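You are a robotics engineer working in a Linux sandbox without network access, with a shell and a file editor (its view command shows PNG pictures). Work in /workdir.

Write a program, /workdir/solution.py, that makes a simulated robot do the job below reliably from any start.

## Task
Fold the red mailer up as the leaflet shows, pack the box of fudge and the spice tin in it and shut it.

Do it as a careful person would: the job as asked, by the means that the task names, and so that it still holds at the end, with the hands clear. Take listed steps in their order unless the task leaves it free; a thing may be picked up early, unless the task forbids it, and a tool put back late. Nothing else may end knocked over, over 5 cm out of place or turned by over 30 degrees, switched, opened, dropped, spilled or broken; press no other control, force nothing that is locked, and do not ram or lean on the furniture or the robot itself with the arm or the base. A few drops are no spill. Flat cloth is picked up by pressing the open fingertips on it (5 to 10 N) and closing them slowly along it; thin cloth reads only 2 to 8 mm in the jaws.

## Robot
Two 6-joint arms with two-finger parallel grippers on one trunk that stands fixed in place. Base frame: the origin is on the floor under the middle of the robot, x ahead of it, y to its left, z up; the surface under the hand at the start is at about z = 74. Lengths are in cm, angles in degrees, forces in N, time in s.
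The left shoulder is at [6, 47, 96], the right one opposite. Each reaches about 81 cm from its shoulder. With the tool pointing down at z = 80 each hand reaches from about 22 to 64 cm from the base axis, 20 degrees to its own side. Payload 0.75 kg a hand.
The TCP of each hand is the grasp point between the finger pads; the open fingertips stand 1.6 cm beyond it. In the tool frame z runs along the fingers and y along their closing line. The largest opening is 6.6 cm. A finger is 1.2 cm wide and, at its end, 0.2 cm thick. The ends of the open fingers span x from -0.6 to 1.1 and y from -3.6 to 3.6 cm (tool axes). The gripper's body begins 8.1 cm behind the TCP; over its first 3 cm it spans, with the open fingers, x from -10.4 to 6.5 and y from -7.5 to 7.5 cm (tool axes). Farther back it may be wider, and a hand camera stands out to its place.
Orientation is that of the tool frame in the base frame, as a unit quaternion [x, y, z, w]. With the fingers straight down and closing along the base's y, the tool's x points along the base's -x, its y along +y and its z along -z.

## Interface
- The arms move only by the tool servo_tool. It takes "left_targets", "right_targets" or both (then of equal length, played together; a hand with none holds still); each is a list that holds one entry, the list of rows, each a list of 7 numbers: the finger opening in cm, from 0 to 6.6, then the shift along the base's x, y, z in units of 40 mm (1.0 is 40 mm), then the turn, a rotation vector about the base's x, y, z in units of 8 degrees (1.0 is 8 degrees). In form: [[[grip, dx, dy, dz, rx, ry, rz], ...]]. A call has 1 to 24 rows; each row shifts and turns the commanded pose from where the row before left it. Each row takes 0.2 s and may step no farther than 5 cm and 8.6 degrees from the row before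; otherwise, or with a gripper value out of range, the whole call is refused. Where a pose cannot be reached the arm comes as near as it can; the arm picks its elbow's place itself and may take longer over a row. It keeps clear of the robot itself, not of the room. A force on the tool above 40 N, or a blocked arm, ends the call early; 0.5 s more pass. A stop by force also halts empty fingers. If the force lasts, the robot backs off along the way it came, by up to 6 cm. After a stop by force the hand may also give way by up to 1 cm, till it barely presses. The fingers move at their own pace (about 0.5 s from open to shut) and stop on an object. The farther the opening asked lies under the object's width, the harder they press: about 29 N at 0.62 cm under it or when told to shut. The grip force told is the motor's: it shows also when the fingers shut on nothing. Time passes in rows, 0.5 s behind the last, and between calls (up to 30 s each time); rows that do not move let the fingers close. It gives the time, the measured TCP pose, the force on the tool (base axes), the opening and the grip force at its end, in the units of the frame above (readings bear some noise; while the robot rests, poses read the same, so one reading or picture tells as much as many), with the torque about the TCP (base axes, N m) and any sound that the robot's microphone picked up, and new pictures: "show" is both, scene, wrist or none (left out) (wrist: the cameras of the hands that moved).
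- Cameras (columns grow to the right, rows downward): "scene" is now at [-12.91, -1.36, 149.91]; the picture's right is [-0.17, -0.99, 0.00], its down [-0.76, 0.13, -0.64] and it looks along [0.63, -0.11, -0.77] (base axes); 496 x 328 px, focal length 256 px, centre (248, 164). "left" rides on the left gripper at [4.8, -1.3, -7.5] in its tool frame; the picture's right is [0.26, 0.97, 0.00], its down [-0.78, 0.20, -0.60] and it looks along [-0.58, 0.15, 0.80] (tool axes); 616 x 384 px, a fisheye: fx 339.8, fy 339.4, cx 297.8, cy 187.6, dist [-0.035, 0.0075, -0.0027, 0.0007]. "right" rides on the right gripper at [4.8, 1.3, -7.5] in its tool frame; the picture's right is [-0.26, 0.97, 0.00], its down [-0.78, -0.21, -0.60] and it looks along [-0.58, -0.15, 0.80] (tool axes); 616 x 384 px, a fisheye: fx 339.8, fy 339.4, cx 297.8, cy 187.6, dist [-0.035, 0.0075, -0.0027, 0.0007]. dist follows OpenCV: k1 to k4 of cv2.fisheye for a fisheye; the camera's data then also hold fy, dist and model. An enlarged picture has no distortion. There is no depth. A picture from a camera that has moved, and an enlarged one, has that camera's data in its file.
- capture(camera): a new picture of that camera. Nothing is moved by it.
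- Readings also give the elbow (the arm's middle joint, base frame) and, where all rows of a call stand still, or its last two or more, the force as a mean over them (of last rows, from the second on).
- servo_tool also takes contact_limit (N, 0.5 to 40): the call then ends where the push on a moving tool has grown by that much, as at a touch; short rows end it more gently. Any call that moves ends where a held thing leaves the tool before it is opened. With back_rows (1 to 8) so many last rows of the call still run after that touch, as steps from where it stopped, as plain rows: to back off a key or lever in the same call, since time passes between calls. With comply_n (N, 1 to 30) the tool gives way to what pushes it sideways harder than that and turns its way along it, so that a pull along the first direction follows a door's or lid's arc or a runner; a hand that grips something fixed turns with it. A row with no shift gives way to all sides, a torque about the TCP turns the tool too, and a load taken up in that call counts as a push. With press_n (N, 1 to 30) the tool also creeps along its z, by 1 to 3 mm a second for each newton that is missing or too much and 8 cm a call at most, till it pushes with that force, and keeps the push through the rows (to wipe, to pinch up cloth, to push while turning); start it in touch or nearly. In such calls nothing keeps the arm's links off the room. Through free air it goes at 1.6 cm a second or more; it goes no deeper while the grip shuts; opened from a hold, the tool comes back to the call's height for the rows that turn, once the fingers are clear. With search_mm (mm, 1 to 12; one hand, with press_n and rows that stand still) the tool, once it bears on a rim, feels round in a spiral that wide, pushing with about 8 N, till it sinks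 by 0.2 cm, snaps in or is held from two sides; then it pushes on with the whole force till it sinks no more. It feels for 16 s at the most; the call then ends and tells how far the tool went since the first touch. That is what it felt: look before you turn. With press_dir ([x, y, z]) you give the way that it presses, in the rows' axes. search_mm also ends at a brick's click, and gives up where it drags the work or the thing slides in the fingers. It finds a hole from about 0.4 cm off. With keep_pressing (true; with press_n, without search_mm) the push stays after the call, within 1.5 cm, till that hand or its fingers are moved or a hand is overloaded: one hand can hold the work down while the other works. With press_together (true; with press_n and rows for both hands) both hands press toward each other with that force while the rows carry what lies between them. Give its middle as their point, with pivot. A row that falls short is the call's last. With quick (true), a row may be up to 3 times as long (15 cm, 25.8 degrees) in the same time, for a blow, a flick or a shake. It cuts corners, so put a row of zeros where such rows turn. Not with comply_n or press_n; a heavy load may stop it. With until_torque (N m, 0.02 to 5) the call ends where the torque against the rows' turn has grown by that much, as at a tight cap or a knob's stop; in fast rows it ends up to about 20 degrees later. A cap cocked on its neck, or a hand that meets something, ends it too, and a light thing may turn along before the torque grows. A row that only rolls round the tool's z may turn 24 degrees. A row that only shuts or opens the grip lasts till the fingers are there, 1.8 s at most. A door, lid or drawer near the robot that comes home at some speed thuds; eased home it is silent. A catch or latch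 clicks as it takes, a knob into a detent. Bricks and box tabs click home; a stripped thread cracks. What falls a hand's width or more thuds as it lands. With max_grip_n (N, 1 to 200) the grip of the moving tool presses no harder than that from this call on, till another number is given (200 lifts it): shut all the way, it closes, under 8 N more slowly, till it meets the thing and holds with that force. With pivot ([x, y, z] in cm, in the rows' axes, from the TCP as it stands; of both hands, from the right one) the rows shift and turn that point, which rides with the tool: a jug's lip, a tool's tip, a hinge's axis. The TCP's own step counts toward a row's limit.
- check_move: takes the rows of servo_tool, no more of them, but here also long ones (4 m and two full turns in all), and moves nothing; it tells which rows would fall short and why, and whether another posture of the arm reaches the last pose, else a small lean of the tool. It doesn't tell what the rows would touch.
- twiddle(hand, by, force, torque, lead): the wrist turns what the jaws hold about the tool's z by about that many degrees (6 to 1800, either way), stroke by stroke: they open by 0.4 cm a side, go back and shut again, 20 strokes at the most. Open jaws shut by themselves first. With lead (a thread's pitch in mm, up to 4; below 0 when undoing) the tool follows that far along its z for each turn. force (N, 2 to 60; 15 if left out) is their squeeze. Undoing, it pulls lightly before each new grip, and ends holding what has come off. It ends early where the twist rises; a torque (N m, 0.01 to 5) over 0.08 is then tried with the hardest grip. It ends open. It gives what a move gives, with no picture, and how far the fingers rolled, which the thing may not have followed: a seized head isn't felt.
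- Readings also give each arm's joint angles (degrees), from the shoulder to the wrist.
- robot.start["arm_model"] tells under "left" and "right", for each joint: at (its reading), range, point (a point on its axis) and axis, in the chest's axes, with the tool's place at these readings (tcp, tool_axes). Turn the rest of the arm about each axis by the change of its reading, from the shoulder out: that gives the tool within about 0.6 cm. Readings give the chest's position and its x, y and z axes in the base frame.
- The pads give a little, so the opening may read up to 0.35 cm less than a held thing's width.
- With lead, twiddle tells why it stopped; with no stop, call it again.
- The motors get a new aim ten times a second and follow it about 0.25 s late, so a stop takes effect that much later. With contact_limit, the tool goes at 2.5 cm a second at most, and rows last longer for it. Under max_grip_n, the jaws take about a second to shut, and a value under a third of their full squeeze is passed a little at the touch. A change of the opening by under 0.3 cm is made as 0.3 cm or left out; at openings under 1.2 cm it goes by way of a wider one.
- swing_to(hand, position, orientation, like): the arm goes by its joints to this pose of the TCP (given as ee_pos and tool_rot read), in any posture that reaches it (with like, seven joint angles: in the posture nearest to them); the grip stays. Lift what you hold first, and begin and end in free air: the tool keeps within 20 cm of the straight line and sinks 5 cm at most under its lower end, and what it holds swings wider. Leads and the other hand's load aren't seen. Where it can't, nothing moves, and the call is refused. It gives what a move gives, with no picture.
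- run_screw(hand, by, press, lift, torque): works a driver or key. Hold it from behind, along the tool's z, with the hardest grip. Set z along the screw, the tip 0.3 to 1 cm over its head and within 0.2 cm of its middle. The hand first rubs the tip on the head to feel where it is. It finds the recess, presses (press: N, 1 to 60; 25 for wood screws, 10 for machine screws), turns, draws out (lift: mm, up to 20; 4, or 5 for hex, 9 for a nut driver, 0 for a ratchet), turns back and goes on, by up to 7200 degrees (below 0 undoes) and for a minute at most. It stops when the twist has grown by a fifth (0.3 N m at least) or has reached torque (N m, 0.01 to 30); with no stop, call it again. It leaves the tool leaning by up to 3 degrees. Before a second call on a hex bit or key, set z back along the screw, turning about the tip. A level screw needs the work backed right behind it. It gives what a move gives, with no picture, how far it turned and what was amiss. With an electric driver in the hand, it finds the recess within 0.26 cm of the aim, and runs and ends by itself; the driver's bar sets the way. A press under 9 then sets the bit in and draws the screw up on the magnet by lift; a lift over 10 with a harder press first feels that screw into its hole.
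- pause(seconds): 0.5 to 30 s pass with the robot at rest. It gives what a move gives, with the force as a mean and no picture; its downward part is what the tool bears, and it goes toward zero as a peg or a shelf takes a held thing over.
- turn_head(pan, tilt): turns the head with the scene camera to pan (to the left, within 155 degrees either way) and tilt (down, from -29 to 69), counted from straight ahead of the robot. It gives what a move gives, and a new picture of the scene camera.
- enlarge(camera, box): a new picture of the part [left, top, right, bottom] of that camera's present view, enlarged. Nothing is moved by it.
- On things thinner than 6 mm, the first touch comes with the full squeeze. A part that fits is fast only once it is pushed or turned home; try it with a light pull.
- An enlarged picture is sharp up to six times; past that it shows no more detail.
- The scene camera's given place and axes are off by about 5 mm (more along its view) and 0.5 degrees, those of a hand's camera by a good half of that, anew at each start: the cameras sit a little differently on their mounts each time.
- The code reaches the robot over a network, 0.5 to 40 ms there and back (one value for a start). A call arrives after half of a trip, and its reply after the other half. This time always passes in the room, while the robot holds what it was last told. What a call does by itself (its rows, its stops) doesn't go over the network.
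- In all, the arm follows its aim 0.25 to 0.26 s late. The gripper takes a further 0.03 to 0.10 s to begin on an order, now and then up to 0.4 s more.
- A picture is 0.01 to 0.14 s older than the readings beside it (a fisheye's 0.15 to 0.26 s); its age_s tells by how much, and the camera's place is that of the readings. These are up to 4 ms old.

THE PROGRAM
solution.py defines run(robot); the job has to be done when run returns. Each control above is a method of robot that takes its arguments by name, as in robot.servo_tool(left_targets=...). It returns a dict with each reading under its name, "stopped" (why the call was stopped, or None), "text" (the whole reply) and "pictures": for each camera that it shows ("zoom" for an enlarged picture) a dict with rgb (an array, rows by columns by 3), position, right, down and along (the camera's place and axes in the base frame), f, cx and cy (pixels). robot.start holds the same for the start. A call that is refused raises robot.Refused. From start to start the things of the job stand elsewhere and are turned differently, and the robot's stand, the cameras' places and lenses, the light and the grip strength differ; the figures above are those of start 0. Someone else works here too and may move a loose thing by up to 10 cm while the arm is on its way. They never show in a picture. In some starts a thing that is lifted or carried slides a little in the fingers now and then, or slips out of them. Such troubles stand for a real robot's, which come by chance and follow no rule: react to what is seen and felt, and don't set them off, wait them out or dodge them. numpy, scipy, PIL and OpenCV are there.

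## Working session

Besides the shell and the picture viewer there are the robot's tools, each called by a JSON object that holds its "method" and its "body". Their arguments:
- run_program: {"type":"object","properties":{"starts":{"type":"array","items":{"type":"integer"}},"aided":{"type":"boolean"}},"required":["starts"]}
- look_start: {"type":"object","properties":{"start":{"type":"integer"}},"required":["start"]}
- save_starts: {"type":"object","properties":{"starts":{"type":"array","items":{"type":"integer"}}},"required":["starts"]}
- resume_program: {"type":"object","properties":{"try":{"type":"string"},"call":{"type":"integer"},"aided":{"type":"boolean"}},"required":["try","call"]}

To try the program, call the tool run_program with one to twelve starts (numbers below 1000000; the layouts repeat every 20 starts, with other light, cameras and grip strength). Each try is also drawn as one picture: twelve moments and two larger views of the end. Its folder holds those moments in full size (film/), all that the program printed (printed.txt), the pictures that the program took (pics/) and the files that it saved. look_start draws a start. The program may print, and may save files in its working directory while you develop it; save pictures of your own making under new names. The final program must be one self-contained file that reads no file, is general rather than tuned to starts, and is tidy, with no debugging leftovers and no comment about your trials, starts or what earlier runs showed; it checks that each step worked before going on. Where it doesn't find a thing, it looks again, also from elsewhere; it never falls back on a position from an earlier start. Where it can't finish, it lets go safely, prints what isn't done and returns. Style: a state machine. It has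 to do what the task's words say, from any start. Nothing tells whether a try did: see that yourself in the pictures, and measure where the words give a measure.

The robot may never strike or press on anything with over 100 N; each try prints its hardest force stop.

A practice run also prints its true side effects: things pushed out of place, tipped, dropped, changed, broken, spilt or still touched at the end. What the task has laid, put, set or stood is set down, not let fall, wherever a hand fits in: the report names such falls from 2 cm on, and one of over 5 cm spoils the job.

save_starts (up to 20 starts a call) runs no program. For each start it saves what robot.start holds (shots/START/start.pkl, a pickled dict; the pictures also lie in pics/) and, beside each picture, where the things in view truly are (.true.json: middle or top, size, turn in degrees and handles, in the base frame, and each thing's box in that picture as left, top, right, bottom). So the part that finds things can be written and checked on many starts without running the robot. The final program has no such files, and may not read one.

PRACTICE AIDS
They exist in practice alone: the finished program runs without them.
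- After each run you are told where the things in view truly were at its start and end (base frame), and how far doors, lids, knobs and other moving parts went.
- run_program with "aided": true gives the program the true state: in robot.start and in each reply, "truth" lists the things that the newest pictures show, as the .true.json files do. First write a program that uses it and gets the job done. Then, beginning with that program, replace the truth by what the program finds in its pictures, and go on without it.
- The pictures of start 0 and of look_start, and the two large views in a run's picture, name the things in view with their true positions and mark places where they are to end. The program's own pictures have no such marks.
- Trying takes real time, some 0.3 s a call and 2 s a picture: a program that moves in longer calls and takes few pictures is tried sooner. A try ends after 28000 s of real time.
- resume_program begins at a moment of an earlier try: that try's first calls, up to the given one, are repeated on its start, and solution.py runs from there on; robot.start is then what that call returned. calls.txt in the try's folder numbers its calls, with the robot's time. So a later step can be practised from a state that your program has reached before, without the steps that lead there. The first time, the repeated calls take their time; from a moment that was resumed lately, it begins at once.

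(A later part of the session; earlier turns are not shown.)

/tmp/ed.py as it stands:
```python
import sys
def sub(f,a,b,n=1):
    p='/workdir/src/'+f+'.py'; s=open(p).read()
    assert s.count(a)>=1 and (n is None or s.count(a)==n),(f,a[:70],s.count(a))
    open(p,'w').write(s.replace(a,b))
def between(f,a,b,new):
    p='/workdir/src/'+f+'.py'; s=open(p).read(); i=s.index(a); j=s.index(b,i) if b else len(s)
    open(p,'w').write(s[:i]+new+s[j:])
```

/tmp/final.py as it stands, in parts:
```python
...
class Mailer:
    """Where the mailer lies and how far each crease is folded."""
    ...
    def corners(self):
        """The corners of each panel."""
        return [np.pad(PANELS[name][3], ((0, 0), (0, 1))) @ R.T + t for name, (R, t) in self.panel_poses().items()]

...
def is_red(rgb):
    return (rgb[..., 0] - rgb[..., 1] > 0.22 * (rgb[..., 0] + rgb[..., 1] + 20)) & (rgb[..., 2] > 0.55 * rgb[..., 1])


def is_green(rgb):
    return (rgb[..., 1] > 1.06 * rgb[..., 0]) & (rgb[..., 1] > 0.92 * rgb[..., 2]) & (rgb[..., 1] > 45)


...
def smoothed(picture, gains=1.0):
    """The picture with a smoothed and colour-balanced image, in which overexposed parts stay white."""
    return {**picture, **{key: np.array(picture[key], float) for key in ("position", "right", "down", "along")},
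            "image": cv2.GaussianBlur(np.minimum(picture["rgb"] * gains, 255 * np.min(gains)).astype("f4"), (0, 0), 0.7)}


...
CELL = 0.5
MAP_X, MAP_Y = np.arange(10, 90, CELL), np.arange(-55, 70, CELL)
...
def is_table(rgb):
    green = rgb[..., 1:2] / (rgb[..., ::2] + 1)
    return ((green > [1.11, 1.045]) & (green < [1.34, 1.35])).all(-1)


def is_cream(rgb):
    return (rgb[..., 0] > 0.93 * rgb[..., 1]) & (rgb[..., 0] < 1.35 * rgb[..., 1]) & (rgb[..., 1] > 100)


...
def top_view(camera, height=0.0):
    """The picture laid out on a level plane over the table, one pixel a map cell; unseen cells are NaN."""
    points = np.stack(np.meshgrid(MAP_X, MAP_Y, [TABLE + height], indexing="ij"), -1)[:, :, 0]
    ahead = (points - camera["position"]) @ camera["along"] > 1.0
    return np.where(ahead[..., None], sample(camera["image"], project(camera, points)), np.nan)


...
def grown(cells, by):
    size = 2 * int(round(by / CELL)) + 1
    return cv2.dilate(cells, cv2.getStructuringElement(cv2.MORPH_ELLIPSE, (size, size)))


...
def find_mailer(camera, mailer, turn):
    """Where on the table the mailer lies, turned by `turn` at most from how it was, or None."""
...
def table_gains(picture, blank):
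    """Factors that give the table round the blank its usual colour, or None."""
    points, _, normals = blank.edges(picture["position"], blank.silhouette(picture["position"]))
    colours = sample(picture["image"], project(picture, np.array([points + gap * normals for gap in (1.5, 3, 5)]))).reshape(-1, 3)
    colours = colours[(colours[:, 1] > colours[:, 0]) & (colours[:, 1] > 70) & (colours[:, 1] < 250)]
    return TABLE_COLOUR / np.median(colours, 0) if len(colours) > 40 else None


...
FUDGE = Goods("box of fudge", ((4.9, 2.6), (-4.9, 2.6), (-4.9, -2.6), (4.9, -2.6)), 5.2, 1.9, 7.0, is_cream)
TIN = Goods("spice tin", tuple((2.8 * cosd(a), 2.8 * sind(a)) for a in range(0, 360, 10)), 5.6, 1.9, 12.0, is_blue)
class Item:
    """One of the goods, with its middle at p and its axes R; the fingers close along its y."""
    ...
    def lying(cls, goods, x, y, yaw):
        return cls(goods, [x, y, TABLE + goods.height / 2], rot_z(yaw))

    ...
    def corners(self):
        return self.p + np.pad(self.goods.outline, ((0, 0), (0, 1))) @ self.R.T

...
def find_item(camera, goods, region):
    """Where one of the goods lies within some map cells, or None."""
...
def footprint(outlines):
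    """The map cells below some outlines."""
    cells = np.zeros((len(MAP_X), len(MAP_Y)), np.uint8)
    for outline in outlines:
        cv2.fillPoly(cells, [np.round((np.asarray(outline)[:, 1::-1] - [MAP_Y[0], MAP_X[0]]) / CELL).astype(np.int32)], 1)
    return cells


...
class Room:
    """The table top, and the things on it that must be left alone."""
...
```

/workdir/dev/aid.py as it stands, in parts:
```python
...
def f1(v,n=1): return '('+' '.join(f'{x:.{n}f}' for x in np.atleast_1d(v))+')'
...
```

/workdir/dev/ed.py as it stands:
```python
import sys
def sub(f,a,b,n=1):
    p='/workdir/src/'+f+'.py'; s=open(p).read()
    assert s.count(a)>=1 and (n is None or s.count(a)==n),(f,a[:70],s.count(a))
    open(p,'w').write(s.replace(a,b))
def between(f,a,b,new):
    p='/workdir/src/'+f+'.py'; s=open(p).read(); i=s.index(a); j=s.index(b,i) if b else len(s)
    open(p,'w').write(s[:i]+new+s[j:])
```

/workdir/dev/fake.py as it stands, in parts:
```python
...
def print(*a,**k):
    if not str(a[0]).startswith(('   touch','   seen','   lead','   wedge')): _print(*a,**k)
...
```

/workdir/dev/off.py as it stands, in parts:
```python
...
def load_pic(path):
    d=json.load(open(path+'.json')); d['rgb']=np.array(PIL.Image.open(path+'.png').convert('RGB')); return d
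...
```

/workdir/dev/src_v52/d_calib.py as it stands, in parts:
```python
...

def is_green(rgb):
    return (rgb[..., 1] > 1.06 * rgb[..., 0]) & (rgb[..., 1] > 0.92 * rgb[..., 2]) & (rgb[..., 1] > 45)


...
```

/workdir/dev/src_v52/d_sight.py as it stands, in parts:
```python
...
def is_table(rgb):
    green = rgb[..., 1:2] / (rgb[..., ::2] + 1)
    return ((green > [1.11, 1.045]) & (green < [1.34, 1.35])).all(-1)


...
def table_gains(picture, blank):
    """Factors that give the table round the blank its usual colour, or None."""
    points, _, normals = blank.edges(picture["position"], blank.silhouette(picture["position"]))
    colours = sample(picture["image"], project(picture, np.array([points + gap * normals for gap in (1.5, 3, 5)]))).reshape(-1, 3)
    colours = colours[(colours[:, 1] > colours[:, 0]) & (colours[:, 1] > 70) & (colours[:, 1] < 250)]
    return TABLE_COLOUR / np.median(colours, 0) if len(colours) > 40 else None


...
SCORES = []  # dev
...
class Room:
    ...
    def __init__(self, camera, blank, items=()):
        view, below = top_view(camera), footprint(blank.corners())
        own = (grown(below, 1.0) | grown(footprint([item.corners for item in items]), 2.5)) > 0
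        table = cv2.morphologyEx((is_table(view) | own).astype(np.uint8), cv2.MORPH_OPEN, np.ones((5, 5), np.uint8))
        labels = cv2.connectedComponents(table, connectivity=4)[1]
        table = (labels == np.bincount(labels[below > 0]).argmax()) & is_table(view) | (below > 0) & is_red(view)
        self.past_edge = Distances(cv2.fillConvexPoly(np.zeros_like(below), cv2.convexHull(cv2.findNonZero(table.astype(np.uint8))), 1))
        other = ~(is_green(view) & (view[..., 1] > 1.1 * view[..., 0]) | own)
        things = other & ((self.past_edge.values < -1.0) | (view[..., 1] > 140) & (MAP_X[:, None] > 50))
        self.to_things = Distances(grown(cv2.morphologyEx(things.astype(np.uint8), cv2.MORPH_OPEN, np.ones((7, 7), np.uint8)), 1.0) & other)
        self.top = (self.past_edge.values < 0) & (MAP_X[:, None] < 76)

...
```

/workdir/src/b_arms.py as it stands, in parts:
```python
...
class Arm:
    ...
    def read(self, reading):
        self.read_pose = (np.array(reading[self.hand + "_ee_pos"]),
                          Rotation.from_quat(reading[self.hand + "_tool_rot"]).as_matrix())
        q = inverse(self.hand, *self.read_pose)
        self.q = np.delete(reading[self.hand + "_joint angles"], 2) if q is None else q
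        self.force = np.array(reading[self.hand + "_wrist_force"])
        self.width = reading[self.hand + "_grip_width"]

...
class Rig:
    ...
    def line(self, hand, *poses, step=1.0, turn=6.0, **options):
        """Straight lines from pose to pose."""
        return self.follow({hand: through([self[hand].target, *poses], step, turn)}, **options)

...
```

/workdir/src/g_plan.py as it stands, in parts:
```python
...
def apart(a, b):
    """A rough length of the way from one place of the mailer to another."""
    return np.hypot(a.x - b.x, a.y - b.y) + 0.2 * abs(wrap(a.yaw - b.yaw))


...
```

View /tmp/m.png

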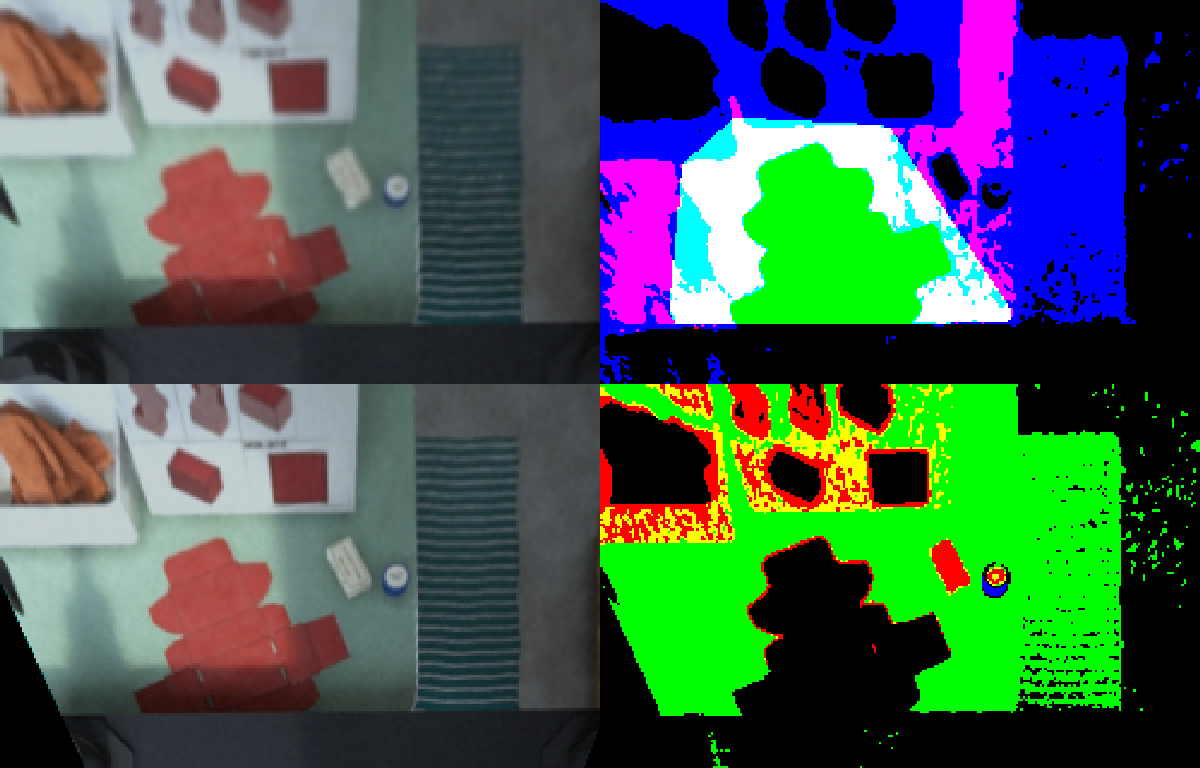

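```bash
cd /workdir; cat > dev/t_col.py <<'E'
exec(open('/workdir/dev/off.py').read())
import os
def things(n,c):
    T=json.load(open(f'/workdir/shots/{n}/pics/000_{c}.true.json')); T=T if isinstance(T,list) else T['things']; return {t['name']:t for t in T}
NS=sorted(int(d) for d in os.listdir('/workdir/shots'))
LAY={}
for n in NS:
    T=LAY.setdefault(n%20,{})
    for c in ('scene','left','right'): T.update(things(n,c))
def truth(n):
    T=LAY[n%20]; t=T['red mailer']; m=Mailer(*t['centre'][:2],t['yaw'])
    return m,[Item.lying(G,*T[G.name]['centre'][:2],T[G.name]['yaw']) for G in (FUDGE,TIN)]
def pic(n,c='scene'): return load_pic(f'/workdir/shots/{n}/pics/000_{c}')
def u8(v): return np.nan_to_num(v).clip(0,255).astype(np.uint8)[::-1,::-1,::-1]
E
cat > /tmp/c1.py <<'E'
exec(open('/workdir/dev/t_col.py').read())
V={}
for n in NS:
    m,items=truth(n); p=pic(n); g=table_gains(smoothed(p),m)
    if g is None: print(n,'no gains'); g=np.ones(3)
    V[n]=(g,top_view(smoothed(p,g)))
pickle.dump(V,open('/tmp/V.pkl','wb'))
import warnings; warnings.simplefilter('ignore')
ims=[]
REF={}
for L in range(20):
    st=np.array([V[n][1] for n in NS if n%20==L]); st[np.nan_to_num(st).max(-1)<60]=np.nan
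    med=np.nanmedian(st,0); REF[L]=med; ims.append(u8(med))
pickle.dump(REF,open('/tmp/REF.pkl','wb'))
cv2.imwrite('/tmp/m.png',cv2.resize(np.vstack([np.hstack(ims[i:i+5]) for i in range(0,20,5)]),None,fx=1.3,fy=1.3))
G=np.array([V[n][0] for n in NS]); print(np.percentile(G,[0,10,50,90,100],axis=0))
E
python3 /tmp/c1.py
```

```text
[[0.69 0.73 0.74]
 [0.85 0.86 0.87]
 [1.01 1.04 1.04]
 [1.19 1.2  1.24]
 [1.38 1.4  1.44]]
```

View /tmp/m.png

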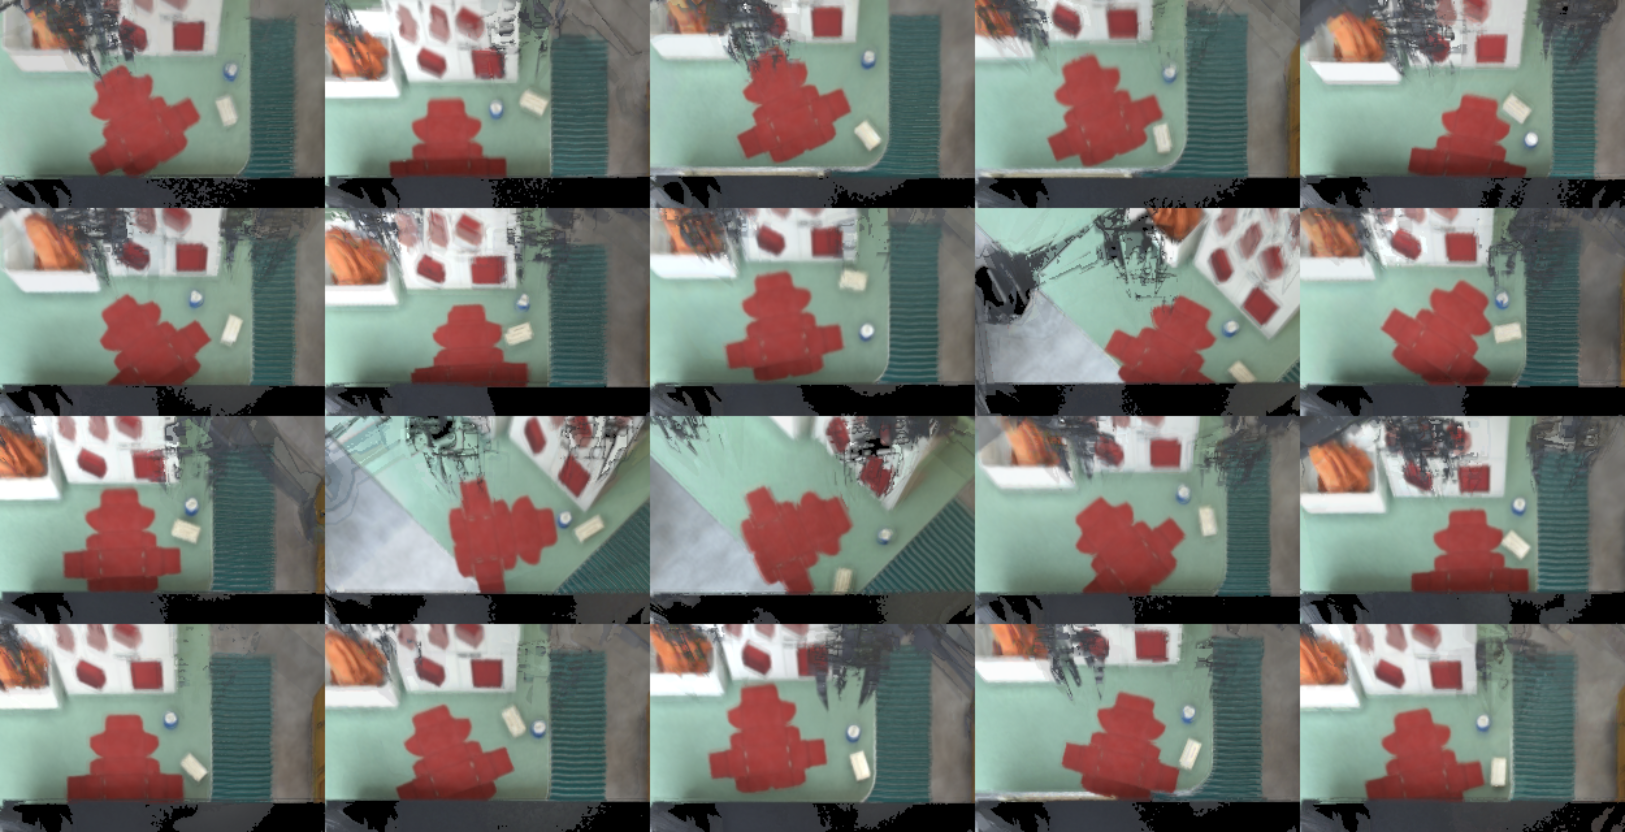

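```bash
cd /workdir; cat > /tmp/c2.py <<'E'
exec(open('/workdir/dev/t_col.py').read())
V=pickle.load(open('/tmp/V.pkl','rb')); REF=pickle.load(open('/tmp/REF.pkl','rb'))
def er(m,k): return cv2.erode(m.astype(np.uint8),np.ones((k,k),np.uint8))>0
near=(MAP_X[:,None]<62)&(MAP_X[:,None]>27)
M={}
for L,r in REF.items():
    m,items=truth(L)
    with np.errstate(all='ignore'):
        M[L]=dict(table=er(is_table(r),7)&near, carpet=er((r[...,1]>1.35*r[...,0])&(r[...,2]>1.35*r[...,0])&(r[...,1]<110),7)&near,
              white=er((r.min(-1)>150)&(np.ptp(r,axis=-1)<14)&(MAP_X[:,None]>52),5)&(MAP_X[:,None]<75),
              floor=er((np.ptp(r,axis=-1)<30)&~is_green(r)&(r.max(-1)>75)&(MAP_X[:,None]<48)&(MAP_X[:,None]>27),9),
              red=er(is_red(r)&(footprint(m.corners())>0),7), fudge=er(is_cream(r)&(grown(footprint([items[0].corners]),2)>0),5))
pickle.dump(M,open('/tmp/M.pkl','wb'))
S=500
img=np.full((S*2,S*3,3),255,np.uint8)
col=dict(table=(0,160,0),carpet=(160,120,0),white=(200,0,200),floor=(90,90,90),fudge=(0,140,255))
rng=np.random.default_rng(0)
for n in NS:
    v=V[n][1]
    for k in col:
        c=v[M[n%20][k]]; c=c[np.nan_to_num(c).max(-1)>(62 if k!='carpet' else 0)]
        if len(c)==0: continue
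        c=c[rng.integers(0,len(c),150 if k=='table' else 25)]
        l=np.log(c+4); g=l[:,1]-0.5*l[:,0]-0.5*l[:,2]; w=l[:,0]-l[:,2]
        for a,b,br in zip(w,g,c[:,1]):
            cv2.circle(img,(int(S*0.9+a*700),int(S*1.6-b*2000)),1,col[k],-1)
            cv2.circle(img,(int(S*1.7+br*2.1),int(S*1.6-b*2000)),1,col[k],-1)
for b in np.arange(-0.05,0.4,0.05): cv2.line(img,(0,int(S*1.6-b*2000)),(S*3,int(S*1.6-b*2000)),(200,200,200),1); cv2.putText(img,f'{b:.2f}',(0,int(S*1.6-b*2000)),0,0.5,(0,0,0))
for a in np.arange(-0.6,0.5,0.1): cv2.line(img,(int(S*0.9+a*700),0),(int(S*0.9+a*700),2*S),(200,200,200),1); cv2.putText(img,f'{a:.1f}',(int(S*0.9+a*700),990),0,0.5,(0,0,0))
for br in range(0,301,50): cv2.putText(img,f'{br}',(int(S*1.7+br*2.1),990),0,0.5,(0,0,0))
cv2.imwrite('/tmp/m.png',img)
E
python3 /tmp/c2.py
```

```text
(no output)
```

View /tmp/m.png

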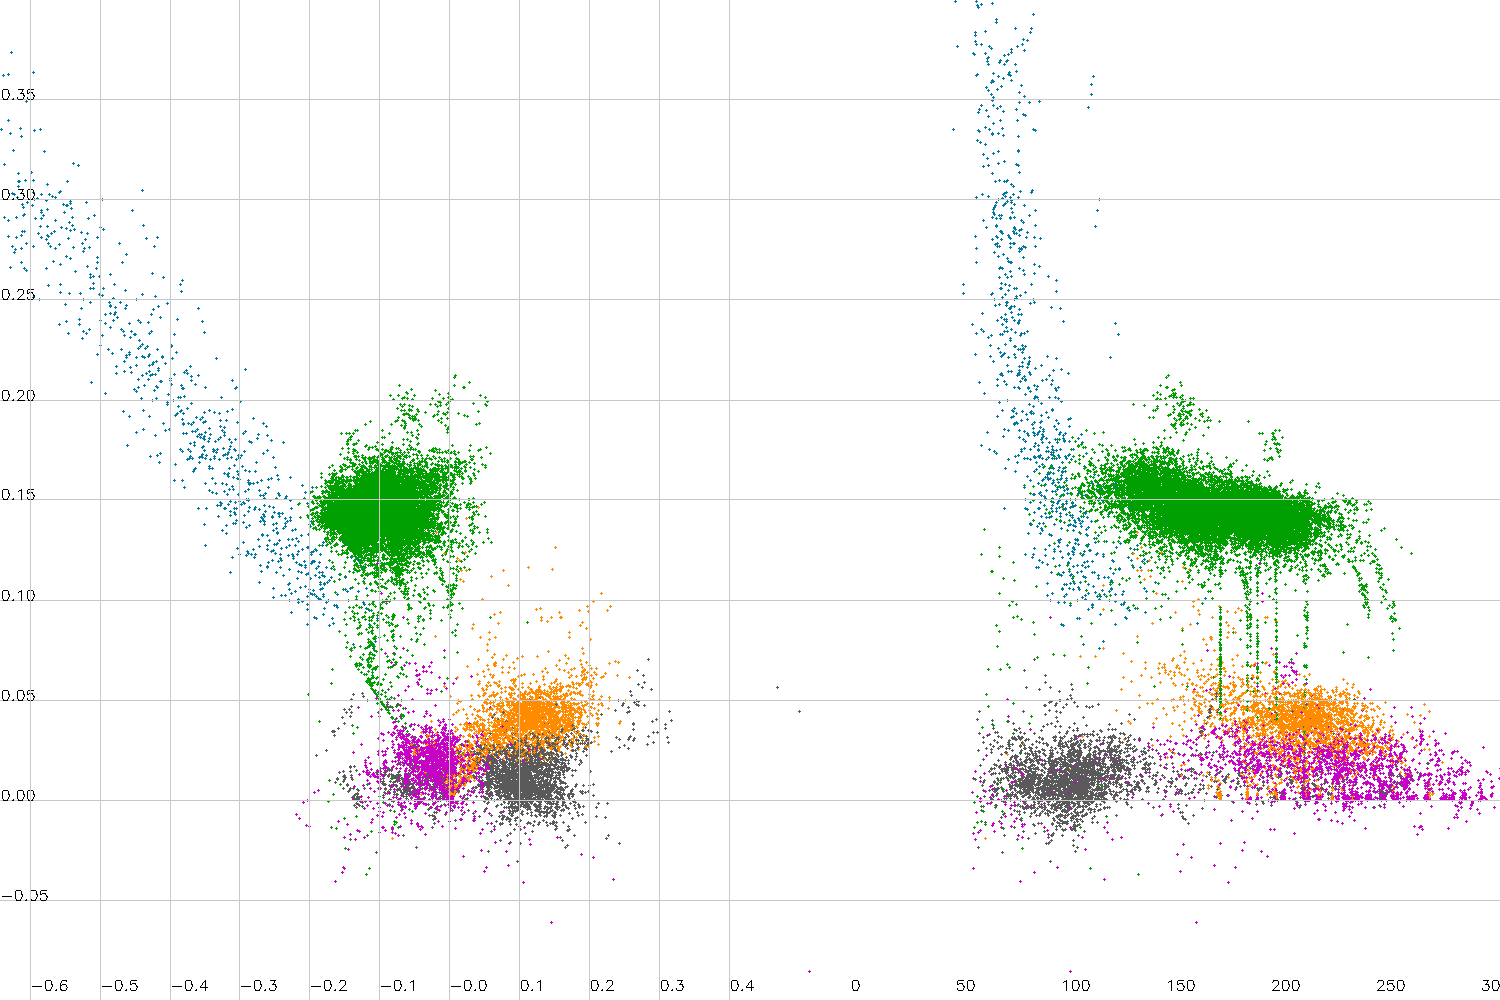

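```bash
cd /workdir; cat > /tmp/c3.py <<'E'
exec(open('/workdir/dev/t_col.py').read())
M=pickle.load(open('/tmp/M.pkl','rb'))
for c in ('scene','left','right'):
    rows=[]
    for n in NS:
        v=top_view(smoothed(pic(n,c))); o=[n]
        for k in ('table','red'):
            x=v[M[n%20][k]]; x=x[np.isfinite(x).all(-1)]
            l=np.log(x+4); g=l[:,1]-0.5*l[:,0]-0.5*l[:,2]; w=l[:,0]-l[:,2]
            ok=(g>0.05)&(abs(w)<0.6)&(x[:,1]>70) if k=='table' else (x[:,0]>1.25*x[:,1])
            if ok.sum()<50: o+=[np.nan]*7; continue
            x,g,w=x[ok],g[ok],w[ok]
            r=(x[:,0]-x[:,1])/(x[:,0]+x[:,1]+20)
            o+=[np.median(g),*np.percentile(w,[5,95]),*np.percentile(x[:,1],[5,95]),*np.percentile(r,[5,95])]
        rows.append(o)
    rows=np.array(rows); print(c,'table: green, warm5, warm95, G5, G95, redness5, 95 | red: same')
    print(np.nanpercentile(rows[:,1:],[0,3,50,97,100],axis=0))
    print('lowest card redness',rows[np.argsort(rows[:,13])[:8]][:,[0,13]].ravel(), 'brightest',rows[np.argsort(-np.nan_to_num(rows[:,5]))[:12]][:,0])
E
python3 /tmp/c3.py
```

```text
scene table: green, warm5, warm95, G5, G95, redness5, 95 | red: same
[[  0.11  -0.24  -0.17  88.87 143.12  -0.12  -0.1   -0.44   0.54   0.81  22.86  50.83   0.24   0.37]
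 [  0.11  -0.22  -0.13 107.27 167.89  -0.12  -0.09  -0.43   0.66   0.86  24.82  56.31   0.3    0.38]
 [  0.13  -0.1   -0.01 133.01 203.84  -0.09  -0.06  -0.4    0.81   0.99  40.76  71.87   0.35   0.4 ]
 [  0.16   0.04   0.14 171.51 254.24  -0.05  -0.03  -0.37   0.96   1.18  70.92 104.22   0.39   0.43]
 [  0.17   0.13   0.3  191.68 254.61  -0.03   0.02  -0.36   1.13   1.35  81.79 110.45   0.43   0.48]]
lowest card redness [  2.     0.24 240.     0.29 262.     0.29 211.     0.3  200.     0.3  266.     0.3  246.     0.31 252.     0.31] brightest [202. 260.  14. 284. 231. 209. 228. 241. 201. 251. 223. 267.]
left table: green, warm5, warm95, G5, G95, redness5, 95 | red: same
[[  0.09  -0.3   -0.26  97.33 157.64  -0.16  -0.13  -0.44   0.61   0.76  31.1   52.11   0.28   0.34]
 [  0.1   -0.22  -0.15 104.01 162.32  -0.13  -0.1   -0.43   0.65   0.82  39.14  58.33   0.31   0.38]
 [  0.13  -0.09  -0.02 135.71 206.23  -0.09  -0.07  -0.4    0.8    0.98  58.93  73.72   0.35   0.4 ]
 [  0.15   0.03   0.12 183.27 254.56  -0.05  -0.02  -0.36   0.94   1.12  76.98  99.87   0.38   0.43]
 [  0.17   0.06   0.17 209.37 254.82  -0.05  -0.02  -0.35   0.98   1.15  97.05 124.65   0.39   0.44]]
lowest card redness [288.     0.28 264.     0.29   8.     0.29 208.     0.3  279.     0.31 268.     0.31   4.     0.32 296.     0.32] brightest [156. 245. 253. 238. 208. 209. 285. 227. 292. 232. 254. 286.]
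right table: green, warm5, warm95, G5, G95, redness5, 95 | red: same
[[  0.07  -0.31  -0.17  79.98 104.6   -0.15  -0.11  -0.44   0.39   0.72  42.92  52.75   0.14   0.34]
 [  0.1   -0.2   -0.12  99.98 146.95  -0.12  -0.09  -0.42   0.57   0.78  46.13  63.94   0.25   0.36]
 [  0.13  -0.06   0.01 145.69 206.35  -0.08  -0.05  -0.39   0.74   0.96  65.72  85.77   0.33   0.4 ]
 [  0.16   0.08   0.14 189.71 253.33  -0.04  -0.01  -0.35   0.9    1.09  92.57 123.05   0.37   0.43]
 [  0.17   0.24   0.41 191.01 254.83   0.03   0.06  -0.31   0.95   1.14 107.87 139.78   0.38   0.45]]
lowest card redness [251.     0.14 261.     0.14 209.     0.24 249.     0.25   9.     0.26 272.     0.27 269.     0.28 217.     0.28] brightest [228. 289. 209. 156. 241. 239.  15. 226. 267.  10. 285. 279.]
```

```bash
cd /workdir; cp -r src dev/src_v53; cat > dev/t_col2.py <<'E'
exec(open('/workdir/dev/t_col.py').read())
import warnings; warnings.simplefilter('ignore')
M=pickle.load(open('/tmp/M.pkl','rb')); REF=pickle.load(open('/tmp/REF.pkl','rb'))
show=[int(a) for a in sys.argv[1:]]
bad=0; ims=[]
for n in show or NS:
    m,items=truth(n); p=pic(n); K=M[n%20]; o=''
    f=find_mailer(smoothed(p),Mailer(35,10,-90),180)
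    if f is None or apart(f,m)>3.5: o+=' MAILER %s'%(f and f1([f.x-m.x,f.y-m.y,f.yaw-m.yaw])); f=m
    g=table_gains(smoothed(p),f); cam=smoothed(p,g if g is not None else 1.0)
    room=Room(cam,f,items); v=top_view(cam); arm=grown((np.nan_to_num(v).max(-1)<75).astype(np.uint8)&(MAP_X[:,None]>30)&~K['carpet'],3.0)>0
    t=K['table']&~arm
    lost=(~room.top[t]).sum()*CELL**2; over=(room.top&(K['carpet']|K['floor'])).sum()*CELL**2
    false=((room.to_things.values<0)&t&(MAP_X[:,None]<50)).sum()*CELL**2; w=K['white']&~arm; missed=((room.to_things.values>1.0)&w).sum()*CELL**2
    if lost>25: o+=f' lost {lost:.0f}'
    if over>15: o+=f' over {over:.0f}'
    if false>8: o+=f' false {false:.0f}'
    if missed>8: o+=f' missed {missed:.0f}'
    for it in items:
        s=find_item(cam,it.goods,room.top); hid=arm[footprint([it.corners])>0].mean()
        if s is None or np.linalg.norm(s.p-it.p)>2.5:
            if hid<0.5 or s: o+=f' {it.goods.name[-5:]} {s and f1(s.p-it.p)} sc {SCORES[-1][0]:.2f} hid {hid:.1f}'
    if o: print(n,o); bad+=1
    ims.append(np.vstack([u8(v),u8(np.dstack([(room.to_things.values<0)*255.,room.top*110.+is_table(v)*140,is_green(v)*255.]))]))
print('bad',bad)
if show:
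    while len(ims)%6: ims.append(ims[0]*0)
    cv2.imwrite('/tmp/m.png',np.vstack([np.hstack(ims[i:i+6]) for i in range(0,len(ims),6)]))
E
time python3 dev/t_col2.py
```

```text
4  e tin None sc 0.30 hid 0.0
7  e tin None sc 0.36 hid 0.0
13  e tin (-2.6 0.1 0.0) sc 0.95 hid 0.1
14  lost 60
202  lost 126
207  lost 390
209  lost 105
220  e tin (-2.3 1.7 0.0) sc 0.80 hid 0.9
223  lost 48
227  e tin None sc 0.33 hid 0.0
228  lost 52
229  lost 342
231  lost 123
239  e tin None sc 0.30 hid 0.0
246  lost 148
250  missed 50
251  lost 102
260  lost 482
263  fudge None sc 0.68 hid 0.0 e tin None sc 0.27 hid 0.0
267  e tin None sc 0.50 hid 0.0
269  fudge None sc 0.64 hid 0.0
273  lost 277
289  lost 74 missed 12
bad 23
real	1m37.664s
user	1m36.715s
sys	0m0.610s
```

```bash
cd /workdir; cat > /tmp/e.py <<'E'
exec(open('/workdir/dev/ed.py').read())
sub('d_calib','''def is_green(rgb):
    return (rgb[..., 1] > 1.06 * rgb[..., 0]) & (rgb[..., 1] > 0.92 * rgb[..., 2]) & (rgb[..., 1] > 45)
''','''def tints(rgb):
    """How green and how warm some colours are; sun and shade differ in warmth, but hardly in greenness."""
    red, green, blue = np.moveaxis(np.log(rgb + 4), -1, 0)
    return green - (red + blue) / 2, red - blue


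def is_green(rgb):
    green, warmth = tints(rgb)
    return (green - 0.2 * warmth > 0.08) & (rgb[..., 1] > 0.9 * rgb[..., 2]) & (rgb[..., 1] > 45)
''')
sub('d_sight','''    green = rgb[..., 1:2] / (rgb[..., ::2] + 1)
    return ((green > [1.11, 1.045]) & (green < [1.34, 1.35])).all(-1)
''','''    green, warmth = tints(rgb)
    return is_green(rgb) & (green < 0.23) & (warmth > -0.3)
''')
sub('d_sight','''    colours = colours[(colours[:, 1] > colours[:, 0]) & (colours[:, 1] > 70) & (colours[:, 1] < 250)]
''','''    green, warmth = tints(colours)
    colours = colours[(green > 0.05) & (np.abs(warmth) < 0.45) & (colours[:, 1] > 70) & (colours[:, 1] < 250)]
''')
sub('d_sight','other = ~(is_green(view) & (view[..., 1] > 1.1 * view[..., 0]) | own)','other = ~(is_green(view) | own)')
E
python3 /tmp/e.py; time python3 dev/t_col2.py
```

```text
4  e tin None sc 0.33 hid 0.0
7  e tin None sc 0.42 hid 0.0
13  e tin (-2.6 0.1 0.0) sc 0.97 hid 0.1
202  lost 26
231  lost 88
239  e tin None sc 0.41 hid 0.0
243  fudge (36.0 51.6 0.0) sc 0.90 hid 0.0
260  lost 56
263  e tin None sc 0.36 hid 0.0
269  fudge None sc 0.64 hid 0.0
284  false 11
bad 11
real	1m36.747s
user	1m35.973s
sys	0m0.554s
```

```bash
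cd /workdir; python3 dev/t_col2.py 4 7 239 243 263 269 202 231 260 284 156 159 >/dev/null
```

```text
(no output)
```

View /tmp/m.png

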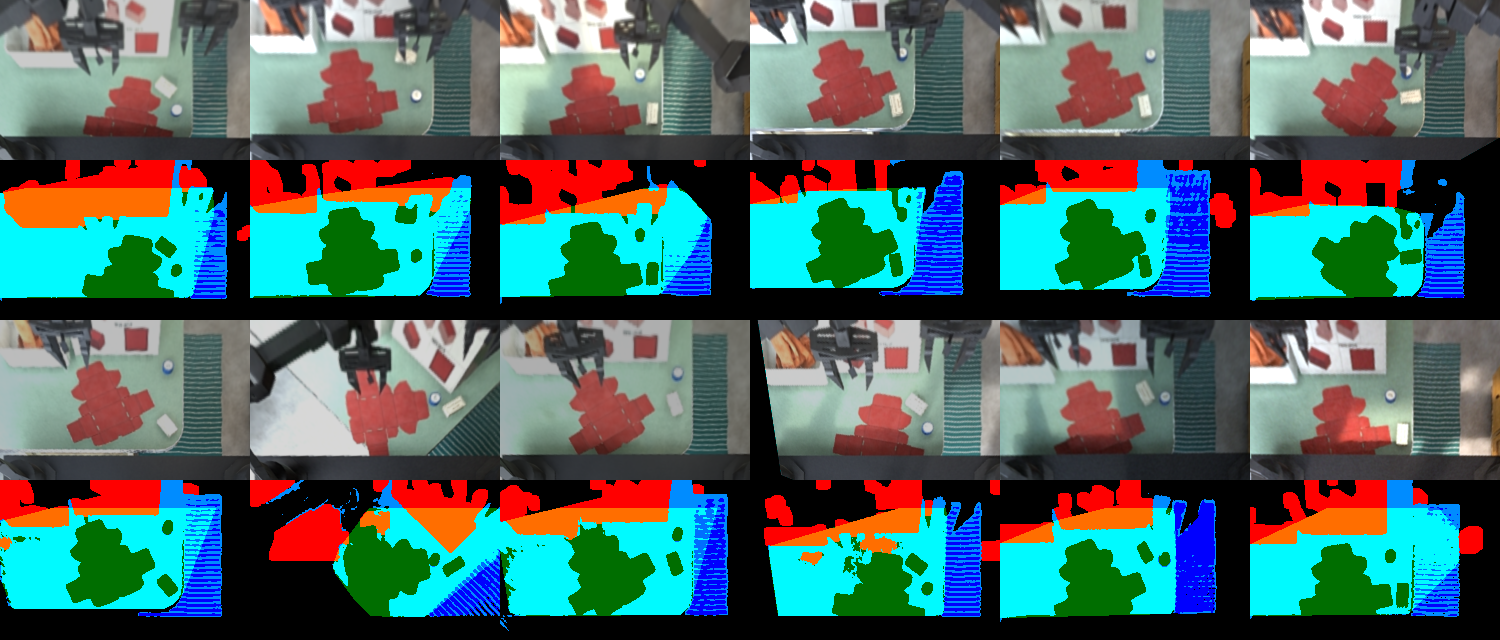

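```bash
cd /workdir; cat > /tmp/c4.py <<'E'
exec(open('/workdir/dev/t_col.py').read())
import warnings; warnings.simplefilter('ignore')
V=pickle.load(open('/tmp/V.pkl','rb')); REF=pickle.load(open('/tmp/REF.pkl','rb')); M=pickle.load(open('/tmp/M.pkl','rb'))
def er(m,k): return cv2.erode(m.astype(np.uint8),np.ones((k,k),np.uint8))>0
for L,r in REF.items():
    b=cv2.blur(np.nan_to_num(r,nan=50.),(7,7)); g,w=tints(b)
    M[L]['carpet']=er((w<-0.25)&(g>0.12)&(b[...,1]<115),7)&(MAP_X[:,None]>27)&(MAP_X[:,None]<76)
    print(M[L]['carpet'].sum()//4,end=' ')
pickle.dump(M,open('/tmp/M.pkl','wb'))
S=500
img=np.full((S*2,S*3,3),255,np.uint8)
col=dict(table=(0,160,0),carpet=(160,120,0))
rng=np.random.default_rng(0)
for n in NS:
    m,items=truth(n); p=pic(n); g=table_gains(smoothed(p),m); v=top_view(smoothed(p,g))
    arm=grown((np.nan_to_num(v).max(-1)<75).astype(np.uint8)&(MAP_X[:,None]>30)&(tints(v)[0]<0.07),4.0)>0
    v=cv2.blur(np.nan_to_num(v),(7,7))
    for k in col:
        c=v[M[n%20][k]&~arm]
        if len(c)==0: continue
        c=c[rng.integers(0,len(c),100)]; g,w=tints(c)
        for a,b,br in zip(w,g,c[:,1]):
            cv2.circle(img,(int(S*1.1+a*700),int(S*1.6-b*2000)),1,col[k],-1)
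            cv2.circle(img,(int(S*1.7+br*2.1),int(S*0.4-a*1000)),1,col[k],-1)
for b in np.arange(-0.05,0.4,0.05): cv2.line(img,(0,int(S*1.6-b*2000)),(830,int(S*1.6-b*2000)),(200,200,200),1); cv2.putText(img,f'{b:.2f}',(0,int(S*1.6-b*2000)),0,0.5,(0,0,0))
for a in np.arange(-0.7,0.3,0.1):
    cv2.line(img,(int(S*1.1+a*700),0),(int(S*1.1+a*700),2*S),(200,200,200),1); cv2.putText(img,f'{a:.1f}',(int(S*1.1+a*700),990),0,0.5,(0,0,0))
    cv2.line(img,(850,int(S*0.4-a*1000)),(1500,int(S*0.4-a*1000)),(200,200,200),1); cv2.putText(img,f'{a:.1f}',(850,int(S*0.4-a*1000)),0,0.5,(0,0,0))
for br in range(0,301,50): cv2.putText(img,f'{br}',(int(S*1.7+br*2.1),990),0,0.5,(0,0,0))
cv2.imwrite('/tmp/m.png',img)
E
python3 /tmp/c4.py
```

```text
464 587 646 733 320 333 588 606 0 407 671 298 384 336 487 792 555 632 375 441 
```

View /tmp/m.png

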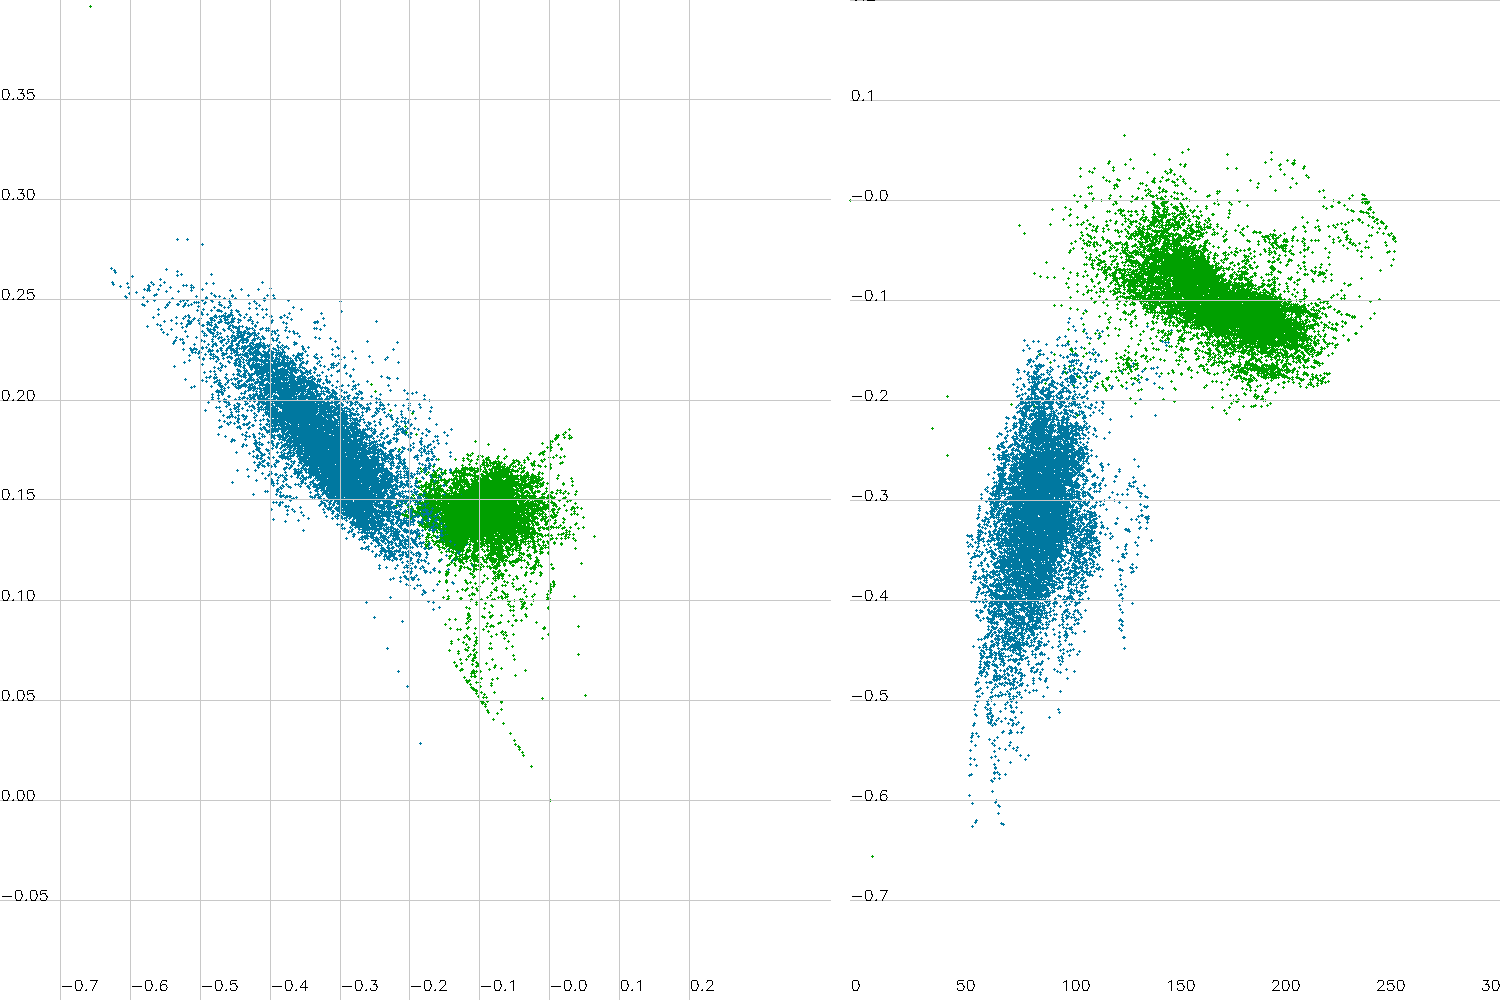

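```bash
cd /workdir; cat > dev/t_col3.py <<'E'
exec(open('/workdir/dev/t_col.py').read())
import warnings,re; warnings.simplefilter('ignore')
M=pickle.load(open('/tmp/M.pkl','rb'))
runs={}
for d in sorted(glob.glob('/workdir/runs/0[3-9]*_start*')):
    n=int(d.split('start')[-1]); zs=sorted(glob.glob(d+'/pics/0[012]*_zoom.json')); ss=sorted(glob.glob(d+'/pics/0[012]*_scene.json'))
    if len(zs)>1 and len(ss)>2:
        f=[json.load(open(z))['f'] for z in zs[:3]]
        w=[z for z,ff in zip(zs,f) if ff<620]
        if w and f[0]>620: runs[n]=(zs[0][:-5],w[0][:-5],ss[2][:-5])
print(len(runs),'runs')
show=[int(a) for a in sys.argv[1:]]; ims=[]; bad=0
for n in show or runs:
    m,items=truth(n); K=M[n%20]; o=''; z,w,s=map(load_pic,runs[n])
    g=table_gains(smoothed(z),m); cam=smoothed(s if os.environ.get('SCENE') else w,g); wide=smoothed(w,g)
    room=Room(cam,m,items); v=top_view(cam); arm=grown((np.nan_to_num(v).max(-1)<75).astype(np.uint8)&(MAP_X[:,None]>30)&(tints(v)[0]<0.07),3.0)>0
    t=K['table']&~arm&(MAP_Y<55)
    lost=(~room.top[t]).sum()*CELL**2; over=(room.top&(K['carpet']|K['floor'])).sum()*CELL**2
    false=((room.to_things.values<0)&t&(MAP_X[:,None]<50)).sum()*CELL**2; w=K['white']&~arm&np.isfinite(v[...,0]); missed=((room.to_things.values>1.0)&w).sum()*CELL**2
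    if lost>25: o+=f' lost {lost:.0f}'
    if over>3: o+=f' over {over:.0f}'
    if false>8: o+=f' false {false:.0f}'
    if missed>8: o+=f' missed {missed:.0f}'
    for it in items:
        s=find_item(wide,it.goods,room.top)
        if s is None or np.linalg.norm(s.p-it.p)>2.5 or SCORES[-1][0]<(0.9 if it.goods is FUDGE else 0.65): o+=f' {it.goods.name[-5:]} {s and f1(s.p-it.p)} sc {SCORES[-1][0]:.2f}'
    if o: print(n,o); bad+=1
    ims.append(np.vstack([u8(v),u8(np.dstack([(room.to_things.values<0)*255.,room.top*110.+is_table(v)*140,is_green(v)*255.]))]))
print('bad',bad)
if show:
    while len(ims)%6: ims.append(ims[0]*0)
    cv2.imwrite('/tmp/m.png',np.vstack([np.hstack(ims[i:i+6]) for i in range(0,len(ims),6)]))
E
python3 dev/t_col3.py > /tmp/a.txt & SCENE=1 python3 dev/t_col3.py > /tmp/b.txt; wait; cat /tmp/a.txt; echo; cat /tmp/b.txt
```

```text
40 runs
23  over 5
49  over 10
63  over 5
22  over 235
117  over 18
123  over 6
129  over 10
149  over 10
bad 8

40 runs
20  over 232
32  over 8
23  over 5
42  over 10
49  over 10
60  over 230
63  over 363
70  over 430
73  over 174
98  over 177
22  over 503
110  over 420
117  over 436
123  over 422
127  over 108
129  over 10
131  over 68
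140  over 316
149  over 10
153  over 148
158  over 20
bad 21
```

```bash
cd /workdir; python3 dev/t_col3.py 23 49 22 117 129 156 >/dev/null
```

```text
(no output)
```

View /tmp/m.png

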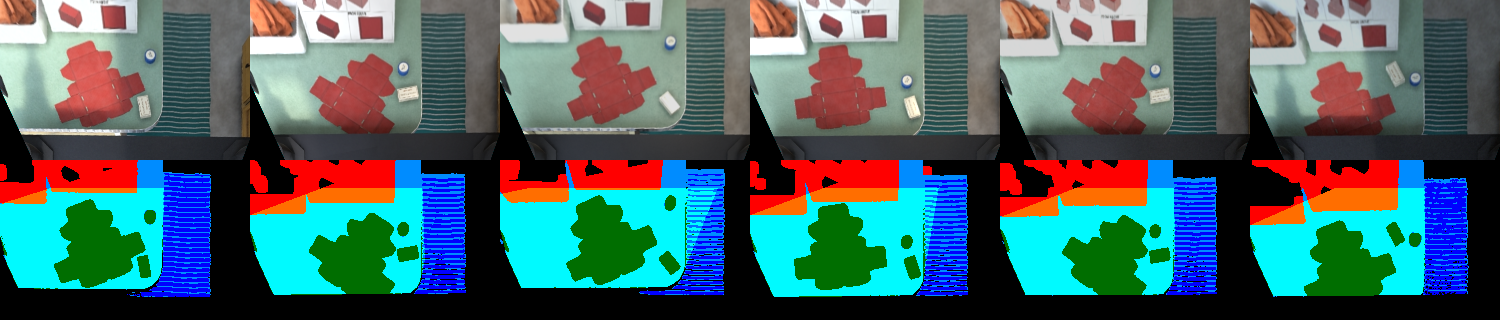

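```bash
cd /workdir; cat > /tmp/c5.py <<'E'
src=open('/workdir/dev/t_col3.py').read().split("show=[")[0]; exec(src)
ims=[]
for n in (22,117,156,23,140,158):
    m,items=truth(n); z,w,s=map(load_pic,runs[n]); g=table_gains(smoothed(z),m); v=top_view(smoothed(w,g))
    l=np.log(np.nan_to_num(v[...,1])+4).astype('f4'); rough=cv2.blur(np.abs(l-cv2.blur(l,(5,5))),(3,3))
    ims.append(np.vstack([u8(v),u8(np.dstack([rough*3000,rough*3000,(rough<0.025)*255.]))]))
cv2.imwrite('/tmp/m.png',cv2.resize(np.vstack([np.hstack(ims[:3]),np.hstack(ims[3:])]),None,fx=1.7,fy=1.7,interpolation=cv2.INTER_NEAREST))
E
python3 /tmp/c5.py
```

```text
40 runs
```

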